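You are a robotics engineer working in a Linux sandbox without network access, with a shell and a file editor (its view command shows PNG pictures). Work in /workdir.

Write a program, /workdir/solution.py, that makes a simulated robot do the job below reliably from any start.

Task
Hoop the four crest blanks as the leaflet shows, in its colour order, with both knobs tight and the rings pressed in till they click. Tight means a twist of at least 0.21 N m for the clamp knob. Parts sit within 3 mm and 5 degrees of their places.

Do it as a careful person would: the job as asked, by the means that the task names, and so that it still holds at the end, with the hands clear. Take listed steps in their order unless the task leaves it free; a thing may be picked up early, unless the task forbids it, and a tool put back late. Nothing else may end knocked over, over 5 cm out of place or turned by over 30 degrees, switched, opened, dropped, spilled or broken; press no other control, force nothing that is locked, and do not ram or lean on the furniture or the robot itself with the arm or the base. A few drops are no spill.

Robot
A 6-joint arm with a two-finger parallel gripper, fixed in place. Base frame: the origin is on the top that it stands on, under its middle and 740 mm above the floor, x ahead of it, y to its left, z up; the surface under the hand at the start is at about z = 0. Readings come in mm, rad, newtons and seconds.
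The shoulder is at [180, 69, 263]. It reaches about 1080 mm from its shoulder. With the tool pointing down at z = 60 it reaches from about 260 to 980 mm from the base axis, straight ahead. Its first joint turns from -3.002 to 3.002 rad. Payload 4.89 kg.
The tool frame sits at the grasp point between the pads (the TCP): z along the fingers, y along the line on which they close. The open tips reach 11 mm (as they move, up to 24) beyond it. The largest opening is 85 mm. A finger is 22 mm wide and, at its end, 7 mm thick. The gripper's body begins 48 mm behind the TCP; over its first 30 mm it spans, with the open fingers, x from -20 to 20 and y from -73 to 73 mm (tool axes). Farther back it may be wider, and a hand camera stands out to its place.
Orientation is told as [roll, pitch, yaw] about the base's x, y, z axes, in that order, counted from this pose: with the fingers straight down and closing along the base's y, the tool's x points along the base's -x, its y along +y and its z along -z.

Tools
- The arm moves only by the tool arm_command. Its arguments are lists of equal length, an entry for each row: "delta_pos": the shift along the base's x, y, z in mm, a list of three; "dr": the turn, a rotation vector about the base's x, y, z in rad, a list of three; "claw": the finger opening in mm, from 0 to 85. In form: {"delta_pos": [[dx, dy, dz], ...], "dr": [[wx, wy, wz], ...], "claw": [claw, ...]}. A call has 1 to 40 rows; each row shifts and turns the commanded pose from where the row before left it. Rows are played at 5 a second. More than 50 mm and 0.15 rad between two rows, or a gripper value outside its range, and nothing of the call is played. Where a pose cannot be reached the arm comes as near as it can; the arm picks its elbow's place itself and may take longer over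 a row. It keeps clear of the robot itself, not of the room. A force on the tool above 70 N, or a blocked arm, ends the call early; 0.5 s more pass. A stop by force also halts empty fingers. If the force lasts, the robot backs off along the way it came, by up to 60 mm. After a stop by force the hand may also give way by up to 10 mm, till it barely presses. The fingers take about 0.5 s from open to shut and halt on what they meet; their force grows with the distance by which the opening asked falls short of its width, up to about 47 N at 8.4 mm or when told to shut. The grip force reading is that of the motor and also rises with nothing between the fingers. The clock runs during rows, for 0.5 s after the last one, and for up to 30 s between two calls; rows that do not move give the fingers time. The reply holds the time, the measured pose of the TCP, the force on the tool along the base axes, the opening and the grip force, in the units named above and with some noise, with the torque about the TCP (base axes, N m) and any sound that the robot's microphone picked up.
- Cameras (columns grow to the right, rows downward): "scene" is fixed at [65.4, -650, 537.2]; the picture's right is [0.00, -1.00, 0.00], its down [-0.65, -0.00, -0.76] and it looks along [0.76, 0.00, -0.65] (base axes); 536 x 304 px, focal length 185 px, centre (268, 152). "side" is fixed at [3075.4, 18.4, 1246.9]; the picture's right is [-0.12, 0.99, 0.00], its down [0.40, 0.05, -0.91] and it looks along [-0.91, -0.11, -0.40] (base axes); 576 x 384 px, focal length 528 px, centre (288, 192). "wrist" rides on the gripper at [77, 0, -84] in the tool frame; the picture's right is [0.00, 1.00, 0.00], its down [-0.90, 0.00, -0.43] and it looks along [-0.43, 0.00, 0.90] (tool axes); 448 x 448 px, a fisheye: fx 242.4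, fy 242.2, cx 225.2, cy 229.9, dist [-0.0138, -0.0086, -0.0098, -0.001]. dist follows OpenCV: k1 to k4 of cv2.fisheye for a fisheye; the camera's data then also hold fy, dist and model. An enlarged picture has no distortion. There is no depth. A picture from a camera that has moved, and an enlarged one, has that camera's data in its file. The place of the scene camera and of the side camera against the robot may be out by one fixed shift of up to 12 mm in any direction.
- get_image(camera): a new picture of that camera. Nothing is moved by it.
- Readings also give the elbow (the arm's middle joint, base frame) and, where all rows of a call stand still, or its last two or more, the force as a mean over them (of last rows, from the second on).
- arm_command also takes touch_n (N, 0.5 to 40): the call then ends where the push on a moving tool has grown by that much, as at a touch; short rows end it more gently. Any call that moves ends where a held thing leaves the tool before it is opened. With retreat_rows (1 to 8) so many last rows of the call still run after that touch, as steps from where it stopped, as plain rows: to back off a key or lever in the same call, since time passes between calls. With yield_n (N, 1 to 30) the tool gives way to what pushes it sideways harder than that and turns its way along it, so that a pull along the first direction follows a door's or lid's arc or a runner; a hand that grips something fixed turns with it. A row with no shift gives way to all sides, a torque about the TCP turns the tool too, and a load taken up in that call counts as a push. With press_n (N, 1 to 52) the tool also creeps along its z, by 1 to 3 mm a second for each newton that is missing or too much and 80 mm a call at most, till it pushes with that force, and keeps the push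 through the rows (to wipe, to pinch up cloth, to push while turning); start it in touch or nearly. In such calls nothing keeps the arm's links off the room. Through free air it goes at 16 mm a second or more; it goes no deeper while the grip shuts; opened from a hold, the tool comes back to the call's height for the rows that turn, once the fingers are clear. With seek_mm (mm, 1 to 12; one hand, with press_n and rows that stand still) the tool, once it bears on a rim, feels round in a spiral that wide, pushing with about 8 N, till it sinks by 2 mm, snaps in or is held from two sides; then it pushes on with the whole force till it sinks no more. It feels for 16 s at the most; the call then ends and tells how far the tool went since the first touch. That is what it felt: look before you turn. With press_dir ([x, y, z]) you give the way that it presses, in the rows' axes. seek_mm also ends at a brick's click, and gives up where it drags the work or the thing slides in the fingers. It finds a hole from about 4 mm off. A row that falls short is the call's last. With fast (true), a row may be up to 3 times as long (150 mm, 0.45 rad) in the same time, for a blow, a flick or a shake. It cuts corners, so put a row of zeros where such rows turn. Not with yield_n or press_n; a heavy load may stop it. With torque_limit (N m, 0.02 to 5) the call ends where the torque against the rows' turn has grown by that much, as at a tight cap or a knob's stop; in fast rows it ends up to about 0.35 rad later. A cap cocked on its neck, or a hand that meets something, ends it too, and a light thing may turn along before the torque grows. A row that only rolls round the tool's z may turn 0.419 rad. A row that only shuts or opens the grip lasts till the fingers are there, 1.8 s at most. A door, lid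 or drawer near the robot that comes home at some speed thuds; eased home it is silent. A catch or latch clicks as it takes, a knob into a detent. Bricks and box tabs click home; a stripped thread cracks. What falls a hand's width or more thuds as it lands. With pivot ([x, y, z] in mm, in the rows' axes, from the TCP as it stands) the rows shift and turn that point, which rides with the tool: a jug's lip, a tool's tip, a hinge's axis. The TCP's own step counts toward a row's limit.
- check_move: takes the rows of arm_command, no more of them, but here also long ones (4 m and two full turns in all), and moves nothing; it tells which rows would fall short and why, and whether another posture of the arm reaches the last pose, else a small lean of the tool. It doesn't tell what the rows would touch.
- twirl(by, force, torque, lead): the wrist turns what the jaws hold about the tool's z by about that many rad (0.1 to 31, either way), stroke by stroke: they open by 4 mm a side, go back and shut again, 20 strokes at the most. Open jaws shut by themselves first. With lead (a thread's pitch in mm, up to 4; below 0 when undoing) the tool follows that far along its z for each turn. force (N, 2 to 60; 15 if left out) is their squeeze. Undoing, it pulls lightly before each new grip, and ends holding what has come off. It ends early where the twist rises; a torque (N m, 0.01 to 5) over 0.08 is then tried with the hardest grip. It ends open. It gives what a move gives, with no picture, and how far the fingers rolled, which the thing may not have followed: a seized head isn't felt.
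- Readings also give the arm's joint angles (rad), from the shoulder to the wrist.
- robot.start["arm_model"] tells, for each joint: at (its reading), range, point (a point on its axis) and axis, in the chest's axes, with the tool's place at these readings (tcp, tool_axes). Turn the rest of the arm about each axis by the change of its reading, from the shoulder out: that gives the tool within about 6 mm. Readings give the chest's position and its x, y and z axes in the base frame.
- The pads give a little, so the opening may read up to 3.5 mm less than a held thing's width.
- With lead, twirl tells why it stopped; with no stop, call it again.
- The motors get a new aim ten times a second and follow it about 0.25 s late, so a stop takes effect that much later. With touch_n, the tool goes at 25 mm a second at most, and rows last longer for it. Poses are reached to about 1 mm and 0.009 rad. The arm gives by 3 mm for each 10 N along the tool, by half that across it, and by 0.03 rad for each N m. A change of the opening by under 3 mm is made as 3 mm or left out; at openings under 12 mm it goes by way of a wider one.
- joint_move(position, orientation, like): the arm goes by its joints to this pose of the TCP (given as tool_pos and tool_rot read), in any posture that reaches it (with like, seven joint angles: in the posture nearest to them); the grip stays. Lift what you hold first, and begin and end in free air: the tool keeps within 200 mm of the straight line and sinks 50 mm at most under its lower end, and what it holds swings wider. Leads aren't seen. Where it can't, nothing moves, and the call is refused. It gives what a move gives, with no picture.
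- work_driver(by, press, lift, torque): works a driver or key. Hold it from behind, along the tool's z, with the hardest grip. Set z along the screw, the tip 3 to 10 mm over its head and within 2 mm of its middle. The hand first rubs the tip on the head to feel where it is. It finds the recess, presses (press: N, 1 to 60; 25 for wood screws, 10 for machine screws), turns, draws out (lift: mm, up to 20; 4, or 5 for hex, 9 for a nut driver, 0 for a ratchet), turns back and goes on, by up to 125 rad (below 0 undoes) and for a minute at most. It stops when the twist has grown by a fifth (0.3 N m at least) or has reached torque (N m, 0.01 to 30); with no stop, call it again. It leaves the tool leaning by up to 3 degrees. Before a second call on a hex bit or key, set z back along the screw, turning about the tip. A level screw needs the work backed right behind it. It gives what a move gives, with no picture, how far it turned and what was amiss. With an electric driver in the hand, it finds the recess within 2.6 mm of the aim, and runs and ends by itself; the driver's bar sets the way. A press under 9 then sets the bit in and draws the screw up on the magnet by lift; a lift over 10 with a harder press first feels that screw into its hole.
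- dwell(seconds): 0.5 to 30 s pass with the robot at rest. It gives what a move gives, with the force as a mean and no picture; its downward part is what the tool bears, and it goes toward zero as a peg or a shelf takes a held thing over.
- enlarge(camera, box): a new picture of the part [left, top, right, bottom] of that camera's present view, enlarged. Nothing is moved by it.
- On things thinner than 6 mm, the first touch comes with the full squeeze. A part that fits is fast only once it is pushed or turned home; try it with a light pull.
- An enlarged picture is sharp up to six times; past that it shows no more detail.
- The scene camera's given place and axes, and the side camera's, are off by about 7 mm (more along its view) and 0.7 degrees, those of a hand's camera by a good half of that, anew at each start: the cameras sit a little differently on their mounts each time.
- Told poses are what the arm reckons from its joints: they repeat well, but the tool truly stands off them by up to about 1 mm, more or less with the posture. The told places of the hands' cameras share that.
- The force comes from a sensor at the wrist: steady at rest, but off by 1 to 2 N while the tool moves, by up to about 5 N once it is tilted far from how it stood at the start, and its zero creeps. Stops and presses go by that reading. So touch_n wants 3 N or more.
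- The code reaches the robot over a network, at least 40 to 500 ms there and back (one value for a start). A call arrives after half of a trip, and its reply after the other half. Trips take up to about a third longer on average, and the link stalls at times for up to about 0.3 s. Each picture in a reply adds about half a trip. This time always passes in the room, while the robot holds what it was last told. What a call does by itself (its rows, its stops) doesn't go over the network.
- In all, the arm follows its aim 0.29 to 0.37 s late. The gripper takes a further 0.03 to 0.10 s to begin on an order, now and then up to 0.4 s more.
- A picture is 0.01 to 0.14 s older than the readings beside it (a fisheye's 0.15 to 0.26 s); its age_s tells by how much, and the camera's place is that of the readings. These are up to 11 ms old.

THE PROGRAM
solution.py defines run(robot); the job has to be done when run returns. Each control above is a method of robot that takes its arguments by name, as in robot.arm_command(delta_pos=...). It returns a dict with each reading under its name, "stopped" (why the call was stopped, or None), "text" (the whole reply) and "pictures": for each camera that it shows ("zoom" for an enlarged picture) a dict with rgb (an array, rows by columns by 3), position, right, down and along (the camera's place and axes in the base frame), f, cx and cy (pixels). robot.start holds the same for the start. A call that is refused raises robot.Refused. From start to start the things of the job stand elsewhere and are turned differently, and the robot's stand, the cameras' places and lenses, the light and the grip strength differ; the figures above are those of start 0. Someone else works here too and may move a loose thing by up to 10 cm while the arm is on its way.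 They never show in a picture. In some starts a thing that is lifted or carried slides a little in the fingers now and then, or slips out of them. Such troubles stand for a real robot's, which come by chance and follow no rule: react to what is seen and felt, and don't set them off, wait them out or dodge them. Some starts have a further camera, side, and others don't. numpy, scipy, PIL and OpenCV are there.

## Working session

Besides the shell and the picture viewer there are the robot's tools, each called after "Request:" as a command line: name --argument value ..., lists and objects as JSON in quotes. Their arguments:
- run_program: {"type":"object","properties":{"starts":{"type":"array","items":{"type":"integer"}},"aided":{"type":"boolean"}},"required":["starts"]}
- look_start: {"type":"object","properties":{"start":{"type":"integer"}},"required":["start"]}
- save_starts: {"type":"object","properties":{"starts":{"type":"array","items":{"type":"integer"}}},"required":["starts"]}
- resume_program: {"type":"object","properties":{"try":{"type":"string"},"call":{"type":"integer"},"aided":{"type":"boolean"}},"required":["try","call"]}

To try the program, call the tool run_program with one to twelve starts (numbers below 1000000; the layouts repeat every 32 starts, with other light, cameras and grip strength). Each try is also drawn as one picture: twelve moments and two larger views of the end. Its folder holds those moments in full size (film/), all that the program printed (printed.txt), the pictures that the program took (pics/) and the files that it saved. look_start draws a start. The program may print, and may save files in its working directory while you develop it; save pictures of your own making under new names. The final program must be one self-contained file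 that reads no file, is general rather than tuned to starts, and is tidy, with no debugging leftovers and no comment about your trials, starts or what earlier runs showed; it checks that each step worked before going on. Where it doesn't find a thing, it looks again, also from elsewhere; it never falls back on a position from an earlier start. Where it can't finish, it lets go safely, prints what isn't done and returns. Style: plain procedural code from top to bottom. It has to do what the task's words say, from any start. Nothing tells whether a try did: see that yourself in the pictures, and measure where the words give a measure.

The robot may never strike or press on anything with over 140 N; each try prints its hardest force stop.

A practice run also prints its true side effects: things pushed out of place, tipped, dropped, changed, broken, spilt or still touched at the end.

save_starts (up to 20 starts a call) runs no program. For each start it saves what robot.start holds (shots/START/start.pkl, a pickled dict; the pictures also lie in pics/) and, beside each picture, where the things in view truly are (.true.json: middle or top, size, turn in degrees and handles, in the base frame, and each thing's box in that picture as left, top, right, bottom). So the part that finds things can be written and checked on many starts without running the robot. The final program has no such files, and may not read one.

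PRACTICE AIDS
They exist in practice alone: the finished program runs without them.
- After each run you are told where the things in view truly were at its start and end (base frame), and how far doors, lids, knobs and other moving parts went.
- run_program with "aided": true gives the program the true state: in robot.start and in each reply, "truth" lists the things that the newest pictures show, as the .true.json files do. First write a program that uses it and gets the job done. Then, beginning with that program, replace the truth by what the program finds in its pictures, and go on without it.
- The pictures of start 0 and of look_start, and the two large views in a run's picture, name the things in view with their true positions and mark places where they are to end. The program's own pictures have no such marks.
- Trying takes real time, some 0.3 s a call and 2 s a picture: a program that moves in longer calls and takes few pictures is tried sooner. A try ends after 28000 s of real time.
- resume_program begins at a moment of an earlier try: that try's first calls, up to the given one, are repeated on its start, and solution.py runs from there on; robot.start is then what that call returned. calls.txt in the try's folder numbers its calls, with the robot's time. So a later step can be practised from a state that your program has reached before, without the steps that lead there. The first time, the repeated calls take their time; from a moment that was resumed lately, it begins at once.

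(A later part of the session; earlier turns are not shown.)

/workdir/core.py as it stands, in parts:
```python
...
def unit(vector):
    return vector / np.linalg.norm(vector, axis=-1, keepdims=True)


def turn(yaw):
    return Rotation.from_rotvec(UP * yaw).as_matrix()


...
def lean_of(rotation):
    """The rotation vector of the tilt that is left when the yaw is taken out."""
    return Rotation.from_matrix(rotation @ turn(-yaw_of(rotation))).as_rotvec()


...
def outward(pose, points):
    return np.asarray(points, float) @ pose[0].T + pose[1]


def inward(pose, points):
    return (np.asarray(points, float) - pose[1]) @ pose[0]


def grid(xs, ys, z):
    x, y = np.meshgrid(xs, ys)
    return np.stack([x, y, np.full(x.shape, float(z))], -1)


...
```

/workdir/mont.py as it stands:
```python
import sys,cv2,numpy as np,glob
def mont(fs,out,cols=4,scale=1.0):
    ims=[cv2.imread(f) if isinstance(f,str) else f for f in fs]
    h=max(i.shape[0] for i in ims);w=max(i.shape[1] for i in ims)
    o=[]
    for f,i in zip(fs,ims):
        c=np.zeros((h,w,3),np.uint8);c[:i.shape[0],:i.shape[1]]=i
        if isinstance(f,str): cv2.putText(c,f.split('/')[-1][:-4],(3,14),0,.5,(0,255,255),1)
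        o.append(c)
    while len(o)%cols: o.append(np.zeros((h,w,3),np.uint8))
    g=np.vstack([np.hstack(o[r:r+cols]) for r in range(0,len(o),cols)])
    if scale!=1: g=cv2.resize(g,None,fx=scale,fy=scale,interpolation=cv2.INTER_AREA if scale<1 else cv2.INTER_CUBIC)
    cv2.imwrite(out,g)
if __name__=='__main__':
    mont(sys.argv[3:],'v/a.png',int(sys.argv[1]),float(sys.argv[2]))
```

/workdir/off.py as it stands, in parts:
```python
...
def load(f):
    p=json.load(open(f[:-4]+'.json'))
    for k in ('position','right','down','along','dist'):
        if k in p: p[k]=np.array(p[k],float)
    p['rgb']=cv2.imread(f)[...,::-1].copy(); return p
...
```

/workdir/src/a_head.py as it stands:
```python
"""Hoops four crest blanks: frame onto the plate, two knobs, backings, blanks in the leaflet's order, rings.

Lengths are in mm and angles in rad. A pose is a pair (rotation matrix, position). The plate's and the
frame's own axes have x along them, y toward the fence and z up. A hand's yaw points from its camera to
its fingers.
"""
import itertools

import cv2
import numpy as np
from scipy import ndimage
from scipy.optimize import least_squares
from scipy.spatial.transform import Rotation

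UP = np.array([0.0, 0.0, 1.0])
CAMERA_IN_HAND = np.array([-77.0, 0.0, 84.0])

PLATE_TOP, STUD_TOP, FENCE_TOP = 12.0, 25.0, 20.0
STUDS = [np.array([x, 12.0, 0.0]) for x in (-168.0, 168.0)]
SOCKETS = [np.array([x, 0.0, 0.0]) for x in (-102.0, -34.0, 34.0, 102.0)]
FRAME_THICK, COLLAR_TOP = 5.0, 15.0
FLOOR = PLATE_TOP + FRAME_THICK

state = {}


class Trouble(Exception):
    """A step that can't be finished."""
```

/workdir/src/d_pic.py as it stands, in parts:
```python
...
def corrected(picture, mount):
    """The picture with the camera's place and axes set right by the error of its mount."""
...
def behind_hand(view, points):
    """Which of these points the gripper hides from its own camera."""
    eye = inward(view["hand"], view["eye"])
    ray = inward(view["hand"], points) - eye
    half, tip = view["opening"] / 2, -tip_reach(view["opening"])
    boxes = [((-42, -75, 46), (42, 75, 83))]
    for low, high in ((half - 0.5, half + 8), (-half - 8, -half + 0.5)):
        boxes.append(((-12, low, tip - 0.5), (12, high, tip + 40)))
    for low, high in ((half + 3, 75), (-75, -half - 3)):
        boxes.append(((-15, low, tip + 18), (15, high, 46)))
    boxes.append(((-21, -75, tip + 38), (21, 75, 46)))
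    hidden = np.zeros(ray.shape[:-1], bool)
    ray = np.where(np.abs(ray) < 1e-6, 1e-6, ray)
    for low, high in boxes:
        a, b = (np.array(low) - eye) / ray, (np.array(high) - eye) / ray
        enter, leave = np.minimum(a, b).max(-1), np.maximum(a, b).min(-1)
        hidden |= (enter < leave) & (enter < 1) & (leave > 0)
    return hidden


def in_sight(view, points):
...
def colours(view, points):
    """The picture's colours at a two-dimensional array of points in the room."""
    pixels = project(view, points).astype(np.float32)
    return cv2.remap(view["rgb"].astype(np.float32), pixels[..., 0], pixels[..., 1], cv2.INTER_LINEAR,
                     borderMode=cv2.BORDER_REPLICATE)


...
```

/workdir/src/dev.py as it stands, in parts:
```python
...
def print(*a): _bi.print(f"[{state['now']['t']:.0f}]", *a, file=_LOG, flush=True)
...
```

View /workdir/v/a.png

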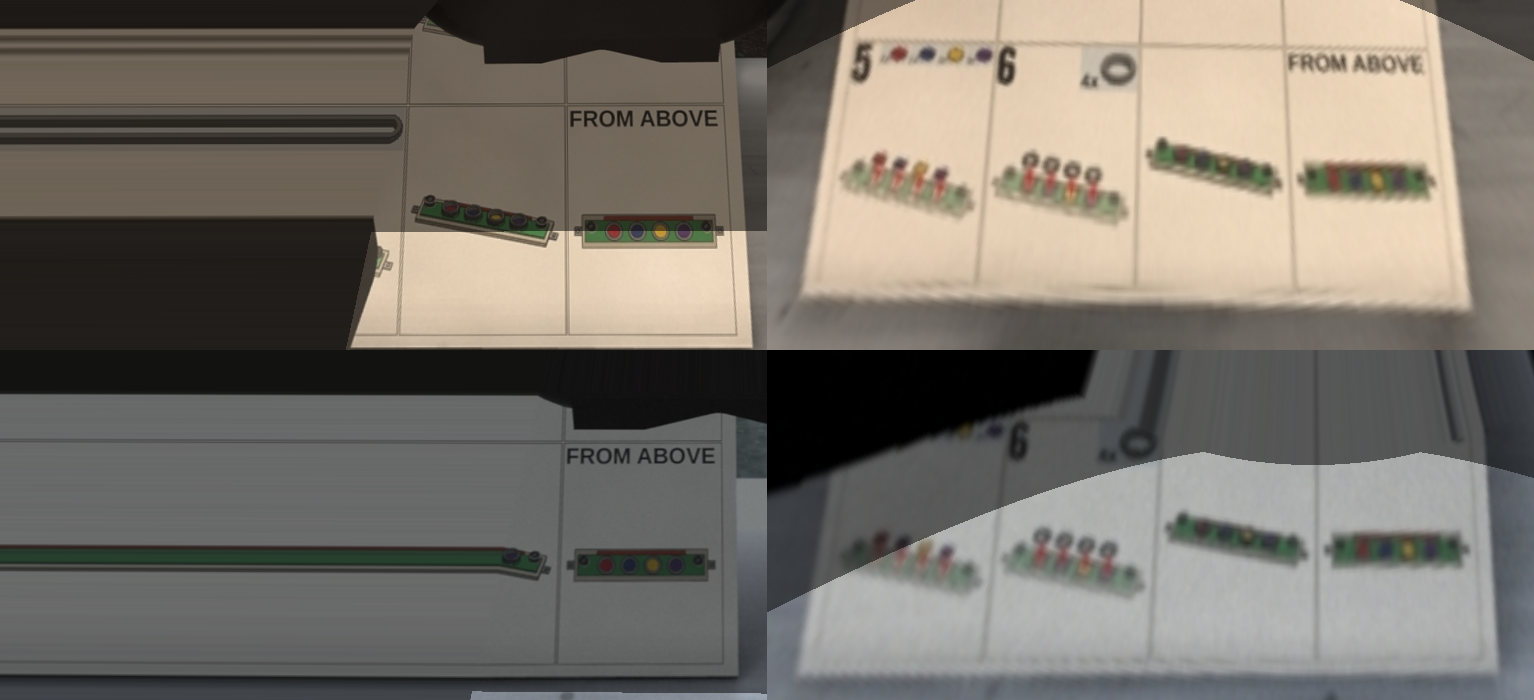

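```bash
cd /workdir; python3 - <<'E'
s=open('src/d_pic.py').read()
a=s.index("    boxes = [((-42");b=s.index("    hidden = np.zeros")
s=s[:a]+'''    boxes = [((-21, -75, 51), (21, 75, 83))]
    for side in (1, -1):
        for x, inner, outer, low, high in ((12, half - 0.3, half + 8, tip - 0.5, tip + 40),
                                           (14, half + 4, half + 30, tip + 20, 30),
                                           (20, half - 1, 75, tip + 42, 40), (20, half / 2 + 2, 75, 38, 51)):
            boxes.append(((-x, min(side * inner, side * outer), low), (x, max(side * inner, side * outer), high)))
'''+s[b:]
open('src/d_pic.py','w').write(s)
E
cat src/[a-e]_*.py > core.py
python3 - <<'E'
import pickle,cv2,numpy as np
from core import *
from mont import mont
from scipy.optimize import minimize
np.set_printoptions(suppress=True,precision=1)
o=[]
def face(c,yaw,L,off): return (turn(yaw)@Rotation.from_rotvec([np.pi/2-np.radians(L),0,0]).as_matrix(),np.array(c)+turn(yaw)@[0,off,0])
for s,c,yaw in ((7,[480,-3,0],0),(1,[-37,-642,0],np.pi/2)):
    d=pickle.load(open(f'runs/009_start{s}/dump.pkl','rb'))
    g=grid(np.arange(100,210,1.),np.arange(140,0,-1.),0)
    def sc(x):
        P=outward(face(c,yaw,*x[:2]),g);a=cv2.GaussianBlur(colours(d['views'][-2],P).mean(-1),(0,0),2);b=cv2.GaussianBlur(colours(d['views'][-1],P+turn(yaw)@[x[2],0,0]).mean(-1),(0,0),1.5)
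        a-=cv2.GaussianBlur(a,(0,0),8);b-=cv2.GaussianBlur(b,(0,0),8)
        return -np.corrcoef(a.ravel(),b.ravel())[0,1]
    x=min(((L,f,0) for L in range(10,30,2) for f in range(-100,-60,2)),key=sc)
    r=minimize(sc,x,method='Nelder-Mead',options=dict(initial_simplex=np.array(x)+np.vstack([np.zeros(3),np.eye(3)*2])));print(r.x,r.fun)
    g=grid(np.arange(-230,230,.6),np.arange(200,-10,-.6),0)
    for v in d['views'][-2:]:
        P=outward(face(c,yaw,*r.x[:2]),g);im=colours(v,P);m=in_sight(v,P)
        im[~m]*=.5
        o.append(im.clip(0,255).astype(np.uint8)[...,::-1].copy())
    # hand mask overlay
def overlay(v):
    u,w=np.meshgrid(np.arange(448.),np.arange(448.));x=(u-v['cx'])/v['f'];y=(w-v['cy'])/v['f'];t=np.hypot(x,y)+1e-6;th=t*(1+.02*t*t)
    dirs=np.stack([x/t*np.sin(th),y/t*np.sin(th),np.cos(th)],-1)@v['axes']
    m=behind_hand(v,v['eye']+300*dirs);im=v['rgb'][...,::-1].copy();im[m^ndimage.binary_erosion(m)]=(0,255,255);return im[200:]
import off
p=off.load('runs/006_start11/pics/014_wrist.png');v=corrected(p,np.load('he11.npy')[:6]*[1,1,1,1,1,1]);v['hand']=(Rotation.from_euler('xyz',[.002,-.004,1.679]).as_matrix(),np.array([508.2,-179.5,72.9]));v['opening']=28.2
o+=[overlay(d['views'][-1]),overlay(v)]
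mont(o,'v/a.png',2)
E
```

```text
[ 27.7 -70.  -13.1] -0.9843463889368143
[ 31.4 -97.2  -2.8] -0.9206412871367811
```

View /workdir/v/a.png

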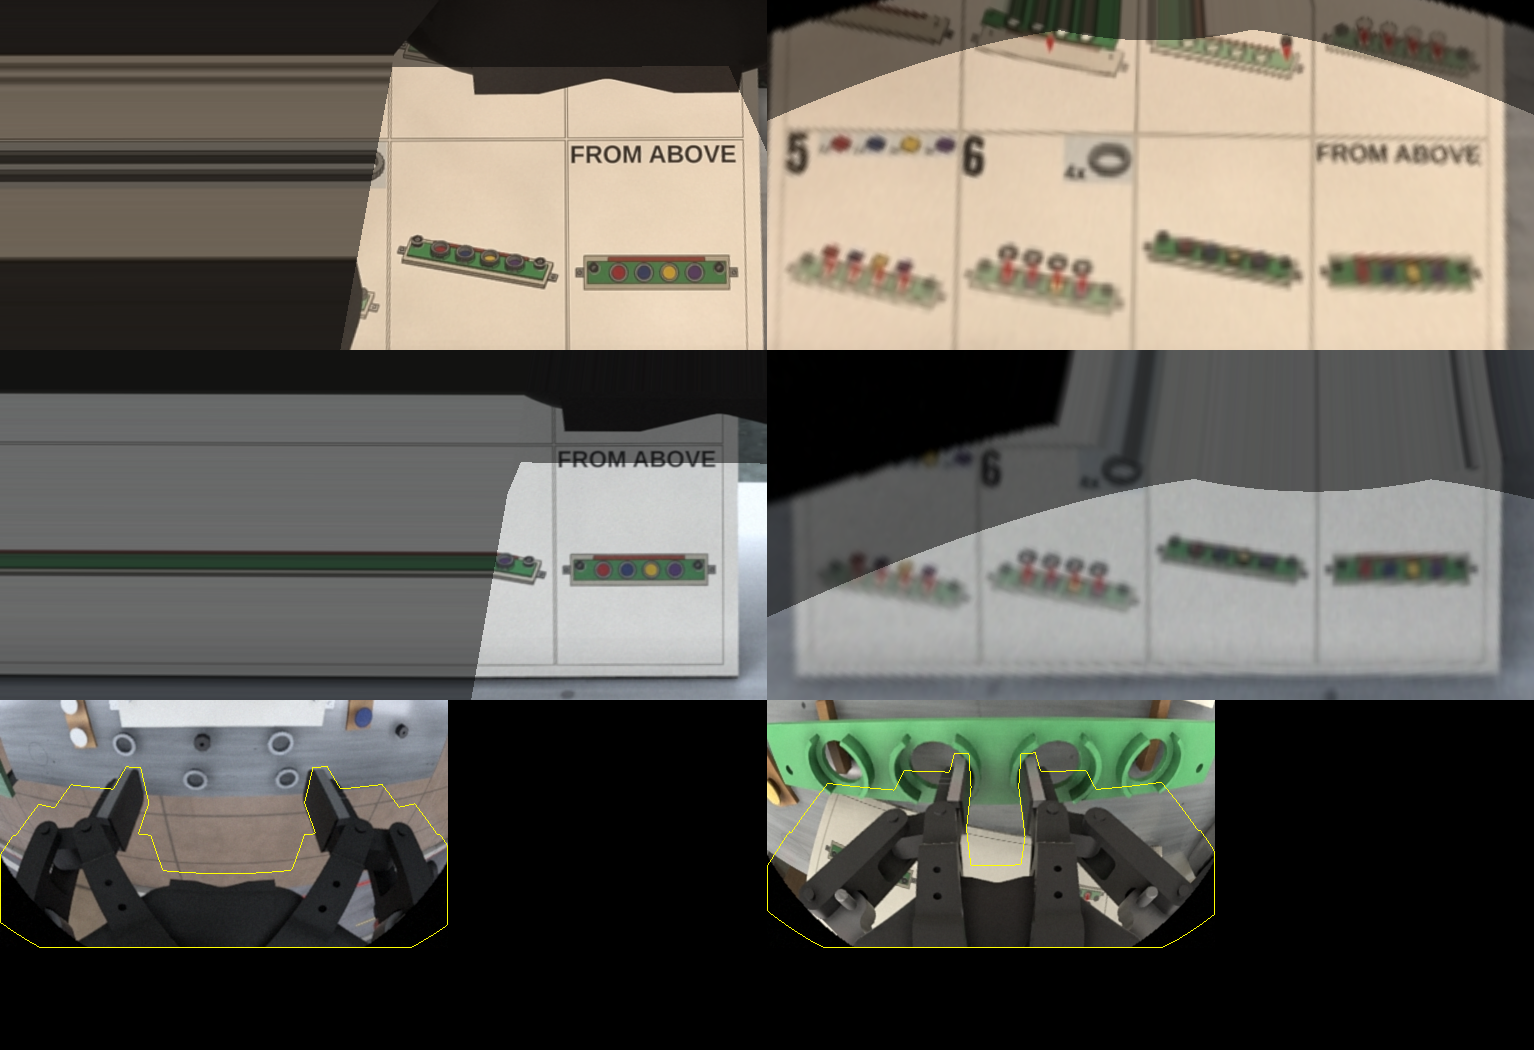

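```bash
cd /workdir
sed -i 's/(14, half + 4, half + 30, tip + 20, 30)/(14, half + 4, half + 18, tip + 24, 30)/' src/d_pic.py
cat > src/d2_fit.py <<'E'

# ---------------------------------------------------------------- fitting outlines

def arc(middle, radius, count, start=0.0, end=2 * np.pi):
    angles = start + (np.arange(count) + 0.5) * (end - start) / count
    normals = np.stack([np.cos(angles), np.sin(angles), np.zeros(count)], 1)
    return np.asarray(middle, float) + radius * normals, normals


def line(start, end, normal, count):
    return np.linspace(start, end, count), np.tile(np.asarray(normal, float), (count, 1))


def joined(pieces):
    return tuple(np.concatenate(part) for part in zip(*pieces))


def faces(points, normals, eye):
    return ((eye - points) * normals).sum(-1) > 0


def silhouette(points, normals, eye, depth):
    """Moves the points of a top edge down to the wall's foot where the wall is in view."""
    return points - depth * np.outer(faces(points, normals, eye), UP), normals


def round_outline(kind):
    """The outline of a round part about the middle of its top, as a function of the eye's place."""
    def outline(eye):
        pieces = [arc([0, 0, 0], radius, int(30 + 2 * radius)) for radius in PARTS[kind]["circles"]]
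        radius, sign = PARTS[kind]["foot"]
        points, normals = arc([0, 0, -PARTS[kind]["height"]], radius, 60)
        shown = sign * (unit(eye - points) * normals).sum(-1) > 0.2
        return joined(pieces + [(points[shown], normals[shown])])
    return outline


def frame_outline(eye, holes=False):
    """Where the frame's green ends, about the middle of its underside, less what its collars hide."""
    pieces = []
    for sign in (1, -1):
        pieces.append(line([-183, 29 * sign, FRAME_THICK], [183, 29 * sign, FRAME_THICK], [0, sign, 0], 120))
        pieces.append(line([186 * sign, -26, FRAME_THICK], [186 * sign, 26, FRAME_THICK], [sign, 0, 0], 24))
    openings = [(socket, 17.0, 48) for socket in SOCKETS] + [(stud, 4.5, 20) for stud in STUDS if holes]
    for middle, radius, count in openings:
        points, normals = arc(middle + UP * FRAME_THICK, radius, count)
        points, normals = silhouette(points, -normals, eye, FRAME_THICK)
        other = points + (eye - points) * ((FRAME_THICK - 2 * points[:, 2]) / (eye[2] - points[:, 2]))[:, None]
        through = np.hypot(*(other - middle)[:, :2].T) < radius - 0.5
        pieces.append((points[through], normals[through]))
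    points, normals = joined([silhouette(*piece, eye, FRAME_THICK) for piece in pieces[:4]] + pieces[4:])
    free = np.ones(len(points), bool)
    for z in np.linspace(FRAME_THICK, COLLAR_TOP + 1, 9):
        passing = points + (eye - points) * ((z - points[:, 2]) / (eye[2] - points[:, 2]))[:, None]
        for socket in SOCKETS:
            x, y = np.abs(passing - socket)[:, :2].T
            free &= ~((np.abs(np.hypot(x, y) - 24.3) < 2.7) & (x > 11))
    return points[free], normals[free]


def fence_outline(eye):
    pieces = [line([-127, y, FENCE_TOP], [127, y, FENCE_TOP], [0, y - 35, 0], 100) for y in (30, 40)]
    pieces += [line([x, 32, FENCE_TOP], [x, 38, FENCE_TOP], [x, 0, 0], 12) for x in (-130, 130)]
    points, normals = joined(pieces)
    return silhouette(points, unit(normals), eye, FENCE_TOP - PLATE_TOP)


def stud_outline(eye):
    points, normals = arc([0, 0, -1], 4.0, 32)
    far = ~faces(points, normals, eye)
    return joined([arc([0, 0, 0], 3.0, 32), (points[far], normals[far])])


def find_edges(view, pose, outline, reach, tint):
    """Looks across the outline for edges: where the tint ends or, with no tint, where the colour changes.

    Gives the outline's points and directions, the pixels' rays in the camera's axes, and how many points
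    were in sight.
    """
    points, normals = outline(inward(pose, view["eye"]))
    shown = in_sight(view, outward(pose, points + normals * reach)) & in_sight(view, outward(pose, points - normals * reach))
    points, normals = points[shown], normals[shown]
    if not len(points):
        return points, normals, normals, 0
    pixel = np.linalg.norm(outward(pose, points.mean(0)) - view["eye"]) / view["f"]
    step = pixel / 2
    margin = 5
    offsets = np.arange(-np.ceil(reach / step) - margin, np.ceil(reach / step) + margin + 1) * step
    rgb = colours(view, outward(pose, points[:, None] + normals[:, None] * offsets[:, None]))
    if tint is None:
        slope = np.linalg.norm(ndimage.gaussian_filter1d(np.log(rgb + 25), 1.6, axis=1, order=1), axis=-1)
    else:
        slope = -ndimage.gaussian_filter1d(tint(rgb), 1.6, axis=1, order=1)
    peaks = (slope >= np.roll(slope, 1, 1)) & (slope > np.roll(slope, -1, 1)) & (np.abs(offsets) <= reach + step)
    best = (slope * peaks * np.exp(-0.5 * (offsets / reach) ** 2))[:, 1:-1].argmax(1) + 1
    before, top, after = (slope[np.arange(len(best)), best + k] for k in (-1, 0, 1))
    found = peaks[np.arange(len(best)), best] & (top > 0.012)
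    offset = offsets[best] + step * 0.5 * (before - after) / np.minimum(before - 2 * top + after, -1e-9)
    rays = unit(outward(pose, points + normals * offset[:, None]) - view["eye"]) @ view["axes"].T
    return points[found], np.cross(UP, normals[found]), rays[found], len(points)


def misses(view, pose, edges):
    """How far each ray passes by its piece of the outline."""
    points, tangents, rays, _ = edges
    return ((outward(pose, points) - view["eye"]) * unit(np.cross(rays @ view["axes"], tangents @ pose[0].T))).sum(1)


def shifted(pose, change):
    """The pose after a shift and a turn, both in its own axes."""
    return pose[0] @ Rotation.from_rotvec(change[3:]).as_matrix(), pose[1] + pose[0] @ change[:3]


def fit(views, pose, outline, free, reaches, tint=None):
    """Fits the free ones of the pose's six measures. Gives the pose and the share of the outline that matches."""
    free = list(free)
    scale = np.array([1, 1, 1, 0.02, 0.02, 0.02])[free]
    share = 0.0
    for reach in reaches:
        edges = [find_edges(view, pose, outline, reach, tint) for view in views]
        if sum(len(edge[0]) for edge in edges) < 15:
            return pose, 0.0

        def moved(values):
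            change = np.zeros(6)
            change[free] = values * scale
            return shifted(pose, change)

        def residuals(values):
            trial = moved(values)
            return np.concatenate([misses(view, trial, edge) for view, edge in zip(views, edges)] + [0.03 * values])

        result = least_squares(residuals, np.zeros(len(free)), loss="cauchy", f_scale=reach / 4, max_nfev=25)
        pose = moved(result.x)
        share = (np.abs(result.fun[:-len(free)]) < 0.4 * reach).sum() / sum(edge[3] for edge in edges)
    return pose, share


def edge_field(rgb, blur, floor):
    """Edges as complex numbers: the angle is twice that of the edge's normal, the size tends to 1."""
    rise_y, rise_x = np.gradient(cv2.GaussianBlur(np.log(rgb + 25), (0, 0), blur), axis=(0, 1))
    rise = rise_x + 1j * rise_y
    strength = np.sqrt((np.abs(rise) ** 2).sum(-1)) + 1e-9
    return (rise ** 2).sum(-1) / strength / (strength + floor)


def match(field, points, normals, step):
    """For each cell of the field, how well an outline about it lies along the edges."""
    half = int(np.abs(points[:, :2]).max() / step) + 2
    kernel = np.zeros((2 * half + 1, 2 * half + 1), complex)
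    cells = np.round(points[:, :2] / step).astype(int) + half
    np.add.at(kernel, (cells[:, 1], cells[:, 0]), (normals[:, 0] + 1j * normals[:, 1]) ** 2 / len(points))
    return sum(cv2.filter2D(np.float32(a), -1, np.float32(b), borderType=cv2.BORDER_CONSTANT)
               for a, b in ((field.real, kernel.real), (field.imag, kernel.imag)))


def spot(view, pose, outline, span, step=0.4):
    """Slides the outline over its own plane, up to span either way. Gives the best pose and its score."""
    eye = inward(pose, view["eye"])
    points, normals = outline(eye)
    points = points + (eye - points) * (points[:, 2] / (points[:, 2] - eye[2]))[:, None]
    size = np.ceil((span + np.abs(points).max()) / step)
    plane = grid(np.arange(-size, size + 1) * step, np.arange(-size, size + 1) * step, 0)
    room = outward(pose, plane)
    seen = cv2.resize(np.uint8(in_sight(view, room[::4, ::4])), room.shape[1::-1], interpolation=cv2.INTER_NEAREST)
    scores = match(edge_field(colours(view, room), 1.0, 0.04) * seen, points, normals, step)
    scores[np.abs(plane).max(-1) > span] = -1
    best = np.unravel_index(scores.argmax(), scores.shape)
    return (pose[0], room[best]), float(scores[best])

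E
python3 - <<'E'
s=open('src/a_head.py').read()
s=s.replace('''FLOOR = PLATE_TOP + FRAME_THICK
''','''FLOOR = PLATE_TOP + FRAME_THICK
POST_TOP = 19.0

# circles: the edges on a part's top; foot: the lower edge that shows, and whether its wall faces out or in
PARTS = {
    "knob": {"width": 31.5, "height": 22.0, "circles": (4.0, 15.5), "foot": (15.7, 1), "rest": 0.0},
    "backing": {"width": 44.0, "height": 2.0, "circles": (22.0,), "foot": (22.0, 1), "rest": POST_TOP},
    "blank": {"width": 44.0, "height": 3.0, "circles": (20.2, 22.0), "foot": (22.0, 1), "rest": POST_TOP},
    "ring": {"width": 52.0, "height": 15.0, "circles": (18.0,), "foot": (18.0, -1), "rest": 0.0},
}
''')
open('src/a_head.py','w').write(s)
E
mv src/d_pic.py src/d1_pic.py
cat src/[a-e]*.py > core.py
cat > t4.py <<'E'
import off,glob
from core import *
from mont import mont
np.set_printoptions(suppress=True,precision=2,linewidth=200)
he=np.load('he11.npy')[:6]
def L(f,op=85):
    p=off.load(f);v=corrected(p,he)
    A=np.array([p['right'],p['down'],p['along']]);CR=np.array([[0,1,0],[.9035,0,.4286],[.4286,0,-.9035]])
    R=A.T@CR;v['hand']=(R,p['position']-R@CAMERA_IN_HAND);v['opening']=op;return v
if __name__=='__main__':
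  o=[]
  for f,kind,c,op in (('runs/003_start11/pics/012_zoom.png','ring',[403,-396,15],85),('runs/008_start11/pics/107_zoom.png','ring',[403,-396,15],52),('runs/003_start11/pics/020_zoom.png','knob',[570,-340,22],85),('runs/006_start11/pics/046_zoom.png','knob',[667,-263,44],46),('runs/008_start11/pics/086_zoom.png','blank',[840,-214,22],44),('runs/008_start11/pics/067_zoom.png','backing',[192,-277,21],44)):
    v=L(f,op);ol=round_outline(kind)
    p,s=spot(v,(np.eye(3),np.array(c,float)),ol,8)
    q,sh=fit([v],p,ol,(0,1),(.8,.5))
    q5,sh5=fit([v],q,ol,(0,1,2,3,4),(.8,.5))
    print(kind,p[1],round(s,2),q[1],round(sh,2),q5[1],lean_of(q5[0]),round(sh5,2))
    a=np.linspace(0,2*np.pi,360);r=np.arange(0,30,.05)
    P=q[1]+np.stack([np.outer(np.cos(a),r),np.outer(np.sin(a),r),np.zeros((360,len(r)))],-1)
    im=colours(v,P);g=np.linalg.norm(ndimage.gaussian_filter1d(np.log(im+25),2,axis=1,order=1),axis=-1);g=np.median(g,0)
    print('   radii',[(round(r[i],2).item(),round(float(g[i]*100),1)) for i in range(1,len(r)-1) if g[i]>g[i-1] and g[i]>g[i+1] and g[i]>.006])
    im=im.clip(0,255).astype(np.uint8)[...,::-1].copy();im[::6,::40]=(255,0,255);o.append(im)
  mont(o,'v/a.png',3,.8)
E
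python3 t4.py
```

```text
Traceback (most recent call last):
  File "/workdir/t4.py", line 2, in <module>
    from core import *
  File "/workdir/core.py", line 466, in <module>
    _run = run
           ^^^
NameError: name 'run' is not defined
```

View /workdir/v/a.png

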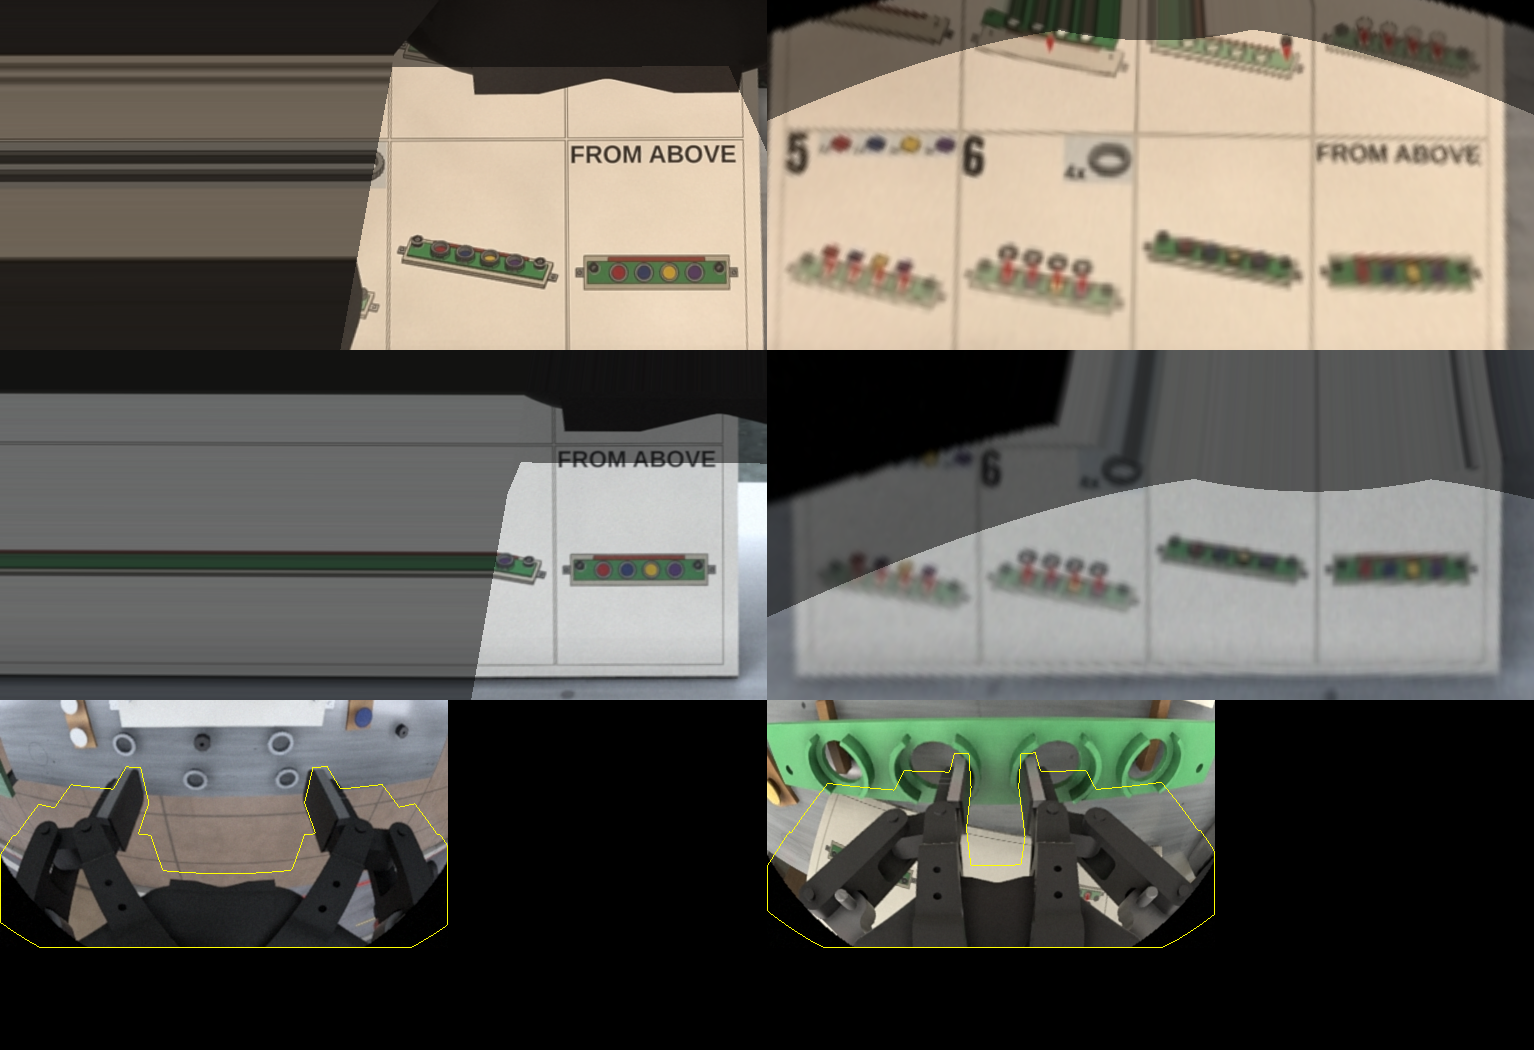

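```bash
cd /workdir && ls && ls src && wc -l src/*
```

```text
calls.log
core.py
ex1.py
ex2.py
ex3.py
ex4.py
ex5.py
he11.npy
lg.sh
lib.py
log.txt
mont.py
off.py
pics
runs
shots
solution.py
src
start0
t1.py
t2.py
t3.py
t4.py
v
a_head.py
b_geom.py
c_move.py
d1_pic.py
d2_fit.py
dev.py
e_survey.py
z_dev0.py
   38 src/a_head.py
   53 src/b_geom.py
   75 src/c_move.py
   99 src/d1_pic.py
  170 src/d2_fit.py
   36 src/dev.py
   39 src/e_survey.py
   19 src/z_dev0.py
  529 total
```

```bash
cd /workdir && cat src/a_head.py src/b_geom.py src/c_move.py src/d1_pic.py
```

```text
"""Hoops four crest blanks: frame onto the plate, two knobs, backings, blanks in the leaflet's order, rings.

Lengths are in mm and angles in rad. A pose is a pair (rotation matrix, position). The plate's and the
frame's own axes have x along them, y toward the fence and z up. A hand's yaw points from its camera to
its fingers.
"""
import itertools

import cv2
import numpy as np
from scipy import ndimage
from scipy.optimize import least_squares
from scipy.spatial.transform import Rotation

UP = np.array([0.0, 0.0, 1.0])
CAMERA_IN_HAND = np.array([-77.0, 0.0, 84.0])

PLATE_TOP, STUD_TOP, FENCE_TOP = 12.0, 25.0, 20.0
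STUDS = [np.array([x, 12.0, 0.0]) for x in (-168.0, 168.0)]
SOCKETS = [np.array([x, 0.0, 0.0]) for x in (-102.0, -34.0, 34.0, 102.0)]
FRAME_THICK, COLLAR_TOP = 5.0, 15.0
FLOOR = PLATE_TOP + FRAME_THICK
POST_TOP = 19.0

# circles: the edges on a part's top; foot: the lower edge that shows, and whether its wall faces out or in
PARTS = {
    "knob": {"width": 31.5, "height": 22.0, "circles": (4.0, 15.5), "foot": (15.7, 1), "rest": 0.0},
    "backing": {"width": 44.0, "height": 2.0, "circles": (22.0,), "foot": (22.0, 1), "rest": POST_TOP},
    "blank": {"width": 44.0, "height": 3.0, "circles": (20.2, 22.0), "foot": (22.0, 1), "rest": POST_TOP},
    "ring": {"width": 52.0, "height": 15.0, "circles": (18.0,), "foot": (18.0, -1), "rest": 0.0},
}

state = {}


class Trouble(Exception):
    """A step that can't be finished."""


# ---------------------------------------------------------------- geometry

def wrap(angle):
    return (angle + np.pi) % (2 * np.pi) - np.pi


def unit(vector):
    return vector / np.linalg.norm(vector, axis=-1, keepdims=True)


def turn(yaw):
    return Rotation.from_rotvec(UP * yaw).as_matrix()


def yaw_of(rotation):
    return np.arctan2(rotation[1, 0] - rotation[0, 1], rotation[0, 0] + rotation[1, 1])


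def lean_of(rotation):
    """The rotation vector of the tilt that is left when the yaw is taken out."""
    return Rotation.from_matrix(rotation @ turn(-yaw_of(rotation))).as_rotvec()


def tilt_of(rotation):
    return np.arccos(np.clip(rotation[2, 2], -1, 1))


def at_height(point, z):
    return np.array([point[0], point[1], z], float)


def gap(a, b):
    return np.hypot(a[0] - b[0], a[1] - b[1])


def outward(pose, points):
    return np.asarray(points, float) @ pose[0].T + pose[1]


def inward(pose, points):
    return (np.asarray(points, float) - pose[1]) @ pose[0]


def grid(xs, ys, z):
    x, y = np.meshgrid(xs, ys)
    return np.stack([x, y, np.full(x.shape, float(z))], -1)


def tip_reach(opening):
    """How far the finger tips stand beyond the TCP."""
    return np.sqrt(57.0 ** 2 - (opening / 2 - 5) ** 2) - 32.9


# ---------------------------------------------------------------- moving

def read_arm(model):
    """Takes the place of the first joint and the arm's measures from the robot's own model."""
    points = np.array(model["point"], float)
    local = (points - points[0]) @ turn(model["at"][0])
    state["pivot"] = points[0]
    state["aside"] = local[6, 1]
    state["span"] = sum(np.linalg.norm((local[b] - local[a])[[0, 2]]) for a, b in ((2, 3), (3, 4)))
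    state["shoulder"] = state["now"]["chest position"][2]


def hand():
    return Rotation.from_euler("xyz", state["now"]["tool_rot"]).as_matrix(), np.array(state["now"]["tool_pos"], float)


def heading(point):
    """The first joint's angle that puts the hand over this point."""
    x, y = (point - state["pivot"])[:2]
    return np.arctan2(y, x) - np.arcsin(min(1.0, state["aside"] / np.hypot(x, y)))


def farthest(z):
    """How far from the first joint the hand gets at this height, pointing down."""
    rise = z + 242 - state["shoulder"]
    return np.hypot(np.sqrt((state["span"] - 8) ** 2 - rise ** 2) + 100, state["aside"])


def within_reach(point, nearest=300.0):
    away = at_height(point - state["pivot"], 0)
    distance = np.clip(np.linalg.norm(away), nearest, farthest(point[2]) - 15)
    return at_height(state["pivot"] + unit(away) * distance, point[2])


def play(shifts, turns, **options):
    """Plays rows and keeps track of the commanded pose; after a stop that is the measured one."""
    for first in range(0, len(shifts), 40):
        shift, spin = np.array(shifts[first:first + 40], float), np.array(turns[first:first + 40], float)
        reply = state["robot"].arm_command(delta_pos=shift.tolist(), dr=spin.tolist(),
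                                           claw=[float(state["claw"])] * len(shift), **options)
        state["now"] = reply
        rotation, position = state["aim"]
        for step in spin:
            rotation = Rotation.from_rotvec(step).as_matrix() @ rotation
        state["aim"] = rotation, position + shift.sum(0)
        if reply["stopped"] or "press_n" in options or "out of reach" in reply["text"]:
            state["aim"] = hand()
            break
    return reply


def move(position, rotation=None, step=45.0, **options):
    """Goes in a straight line, turning the way that the last joint allows, and lets the arm settle."""
    start_rotation, start = state["aim"]
    rotation = start_rotation if rotation is None else rotation
    joints = state["now"]["joint angles"]
    wound = joints[0] - joints[6]
    yaw_from = wound + wrap(yaw_of(start_rotation) - wound)
    facing = joints[0] + wrap(heading(position) - joints[0])
    yaw_to = facing + wrap(yaw_of(rotation) - facing)
    lean_from, lean_to = lean_of(start_rotation), lean_of(rotation)
    angle = abs(yaw_to - yaw_from) + np.linalg.norm(lean_to - lean_from)
    rows = int(max(1, np.ceil(np.linalg.norm(position - start) / step), np.ceil(angle / 0.14)))
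    path = (Rotation.from_rotvec(np.linspace(lean_from, lean_to, rows + 1))
            * Rotation.from_rotvec(np.outer(np.linspace(yaw_from, yaw_to, rows + 1), UP)))
    rest = np.zeros((0 if options else 2, 3))
    return play(np.vstack([np.tile((position - start) / rows, (rows, 1)), rest]),
                np.vstack([(path[1:] * path[:-1].inv()).as_rotvec(), rest]), **options)


def set_claw(opening):
    state["claw"] = opening
    return play(np.zeros((3, 3)), np.zeros((3, 3)))


# ---------------------------------------------------------------- pictures

def corrected(picture, mount):
    """The picture with the camera's place and axes set right by the error of its mount."""
    axes = np.array([picture["right"], picture["down"], picture["along"]], float)
    view = dict(picture)
    view["eye"] = np.asarray(picture["position"], float) + mount[:3] @ axes
    view["axes"] = Rotation.from_rotvec(-mount[3:]).as_matrix() @ axes
    return view


def project(view, points):
    x, y, z = np.moveaxis((points - view["eye"]) @ view["axes"].T, -1, 0)
    if view.get("dist") is None:
        z = np.maximum(z, 1e-3)
        return np.stack([view["cx"] + view["f"] * x / z, view["cy"] + view["f"] * y / z], -1)
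    side = np.hypot(x, y) + 1e-9
    angle = np.minimum(np.arctan2(side, z), 1.3)
    bent = angle * (1 + sum(k * angle ** (2 * i + 2) for i, k in enumerate(view["dist"]))) / side
    return np.stack([view["cx"] + view["f"] * x * bent, view["cy"] + view["fy"] * y * bent], -1)


def behind_hand(view, points):
    """Which of these points the gripper hides from its own camera."""
    eye = inward(view["hand"], view["eye"])
    ray = inward(view["hand"], points) - eye
    half, tip = view["opening"] / 2, -tip_reach(view["opening"])
    boxes = [((-21, -75, 51), (21, 75, 83))]
    for side in (1, -1):
        for x, inner, outer, low, high in ((12, half - 0.3, half + 8, tip - 0.5, tip + 40),
                                           (14, half + 4, half + 18, tip + 24, 30),
                                           (20, half - 1, 75, tip + 42, 40), (20, half / 2 + 2, 75, 38, 51)):
            boxes.append(((-x, min(side * inner, side * outer), low), (x, max(side * inner, side * outer), high)))
    hidden = np.zeros(ray.shape[:-1], bool)
    ray = np.where(np.abs(ray) < 1e-6, 1e-6, ray)
    for low, high in boxes:
        a, b = (np.array(low) - eye) / ray, (np.array(high) - eye) / ray
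        enter, leave = np.minimum(a, b).max(-1), np.maximum(a, b).min(-1)
        hidden |= (enter < leave) & (enter < 1) & (leave > 0)
    return hidden


def in_sight(view, points):
    pixels = project(view, points)
    rows, columns = view["rgb"].shape[:2]
    inside = (pixels > 1).all(-1) & (pixels[..., 0] < columns - 2) & (pixels[..., 1] < rows - 2)
    if view.get("dist") is not None:
        inside &= np.hypot(pixels[..., 0] - view["cx"], pixels[..., 1] - view["cy"]) < 0.97 * view["f"]
    return inside & ~behind_hand(view, points)


def colours(view, points):
    """The picture's colours at a two-dimensional array of points in the room."""
    pixels = project(view, points).astype(np.float32)
    return cv2.remap(view["rgb"].astype(np.float32), pixels[..., 0], pixels[..., 1], cv2.INTER_LINEAR,
                     borderMode=cv2.BORDER_REPLICATE)


def as_view(picture):
    view = corrected(picture, state["mount"])
    view["hand"], view["opening"] = hand(), state["now"]["width"]
    return view


def wide_view():
    return as_view(state["robot"].get_image(camera="wrist")["pictures"]["wrist"])


def close_view(point, radius):
    """An enlarged picture of the ball of this radius about the point."""
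    rotation, position = hand()
    lens = dict(state["lens"], eye=position + rotation @ state["lens"]["eye"], axes=state["lens"]["axes"] @ rotation.T)
    middle = project(lens, point)
    half = np.clip(lens["f"] * radius / np.linalg.norm(point - lens["eye"]), 37, 150)
    middle = np.clip(middle, half, np.array(lens["rgb"].shape[1::-1]) - half - 1)
    box = [int(round(v)) for v in (*(middle - half), *(middle + half))]
    return as_view(state["robot"].enlarge(camera="wrist", box=box)["pictures"]["zoom"])


def redness(rgb):
    return (rgb[..., 0] - 2 * rgb[..., 1] + rgb[..., 2] - 2 * np.maximum(rgb[..., 2] - rgb[..., 1], 0)) / (rgb.mean(-1) + 20)


def greenness(rgb):
    return (rgb[..., 1] - np.maximum(rgb[..., 0], rgb[..., 2])) / (rgb.mean(-1) + 20)


def bars(mask, points, least):
    """The blobs of a mask over a grid of points, each as (middle, direction, length, width, its points)."""
    count, labels = cv2.connectedComponents(mask.astype(np.uint8))
    found = []
    for index in np.flatnonzero(np.bincount(labels.ravel(), minlength=count)[1:] >= least) + 1:
        spots = points[labels == index]
        axes = np.linalg.svd(spots - spots.mean(0), full_matrices=False)[2][:2]
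        low, high = np.percentile((spots - spots.mean(0)) @ axes.T, [0.5, 99.5], axis=0)
        found.append((spots.mean(0) + (low + high) / 2 @ axes, axes[0], *(high - low), spots))
    return found
```

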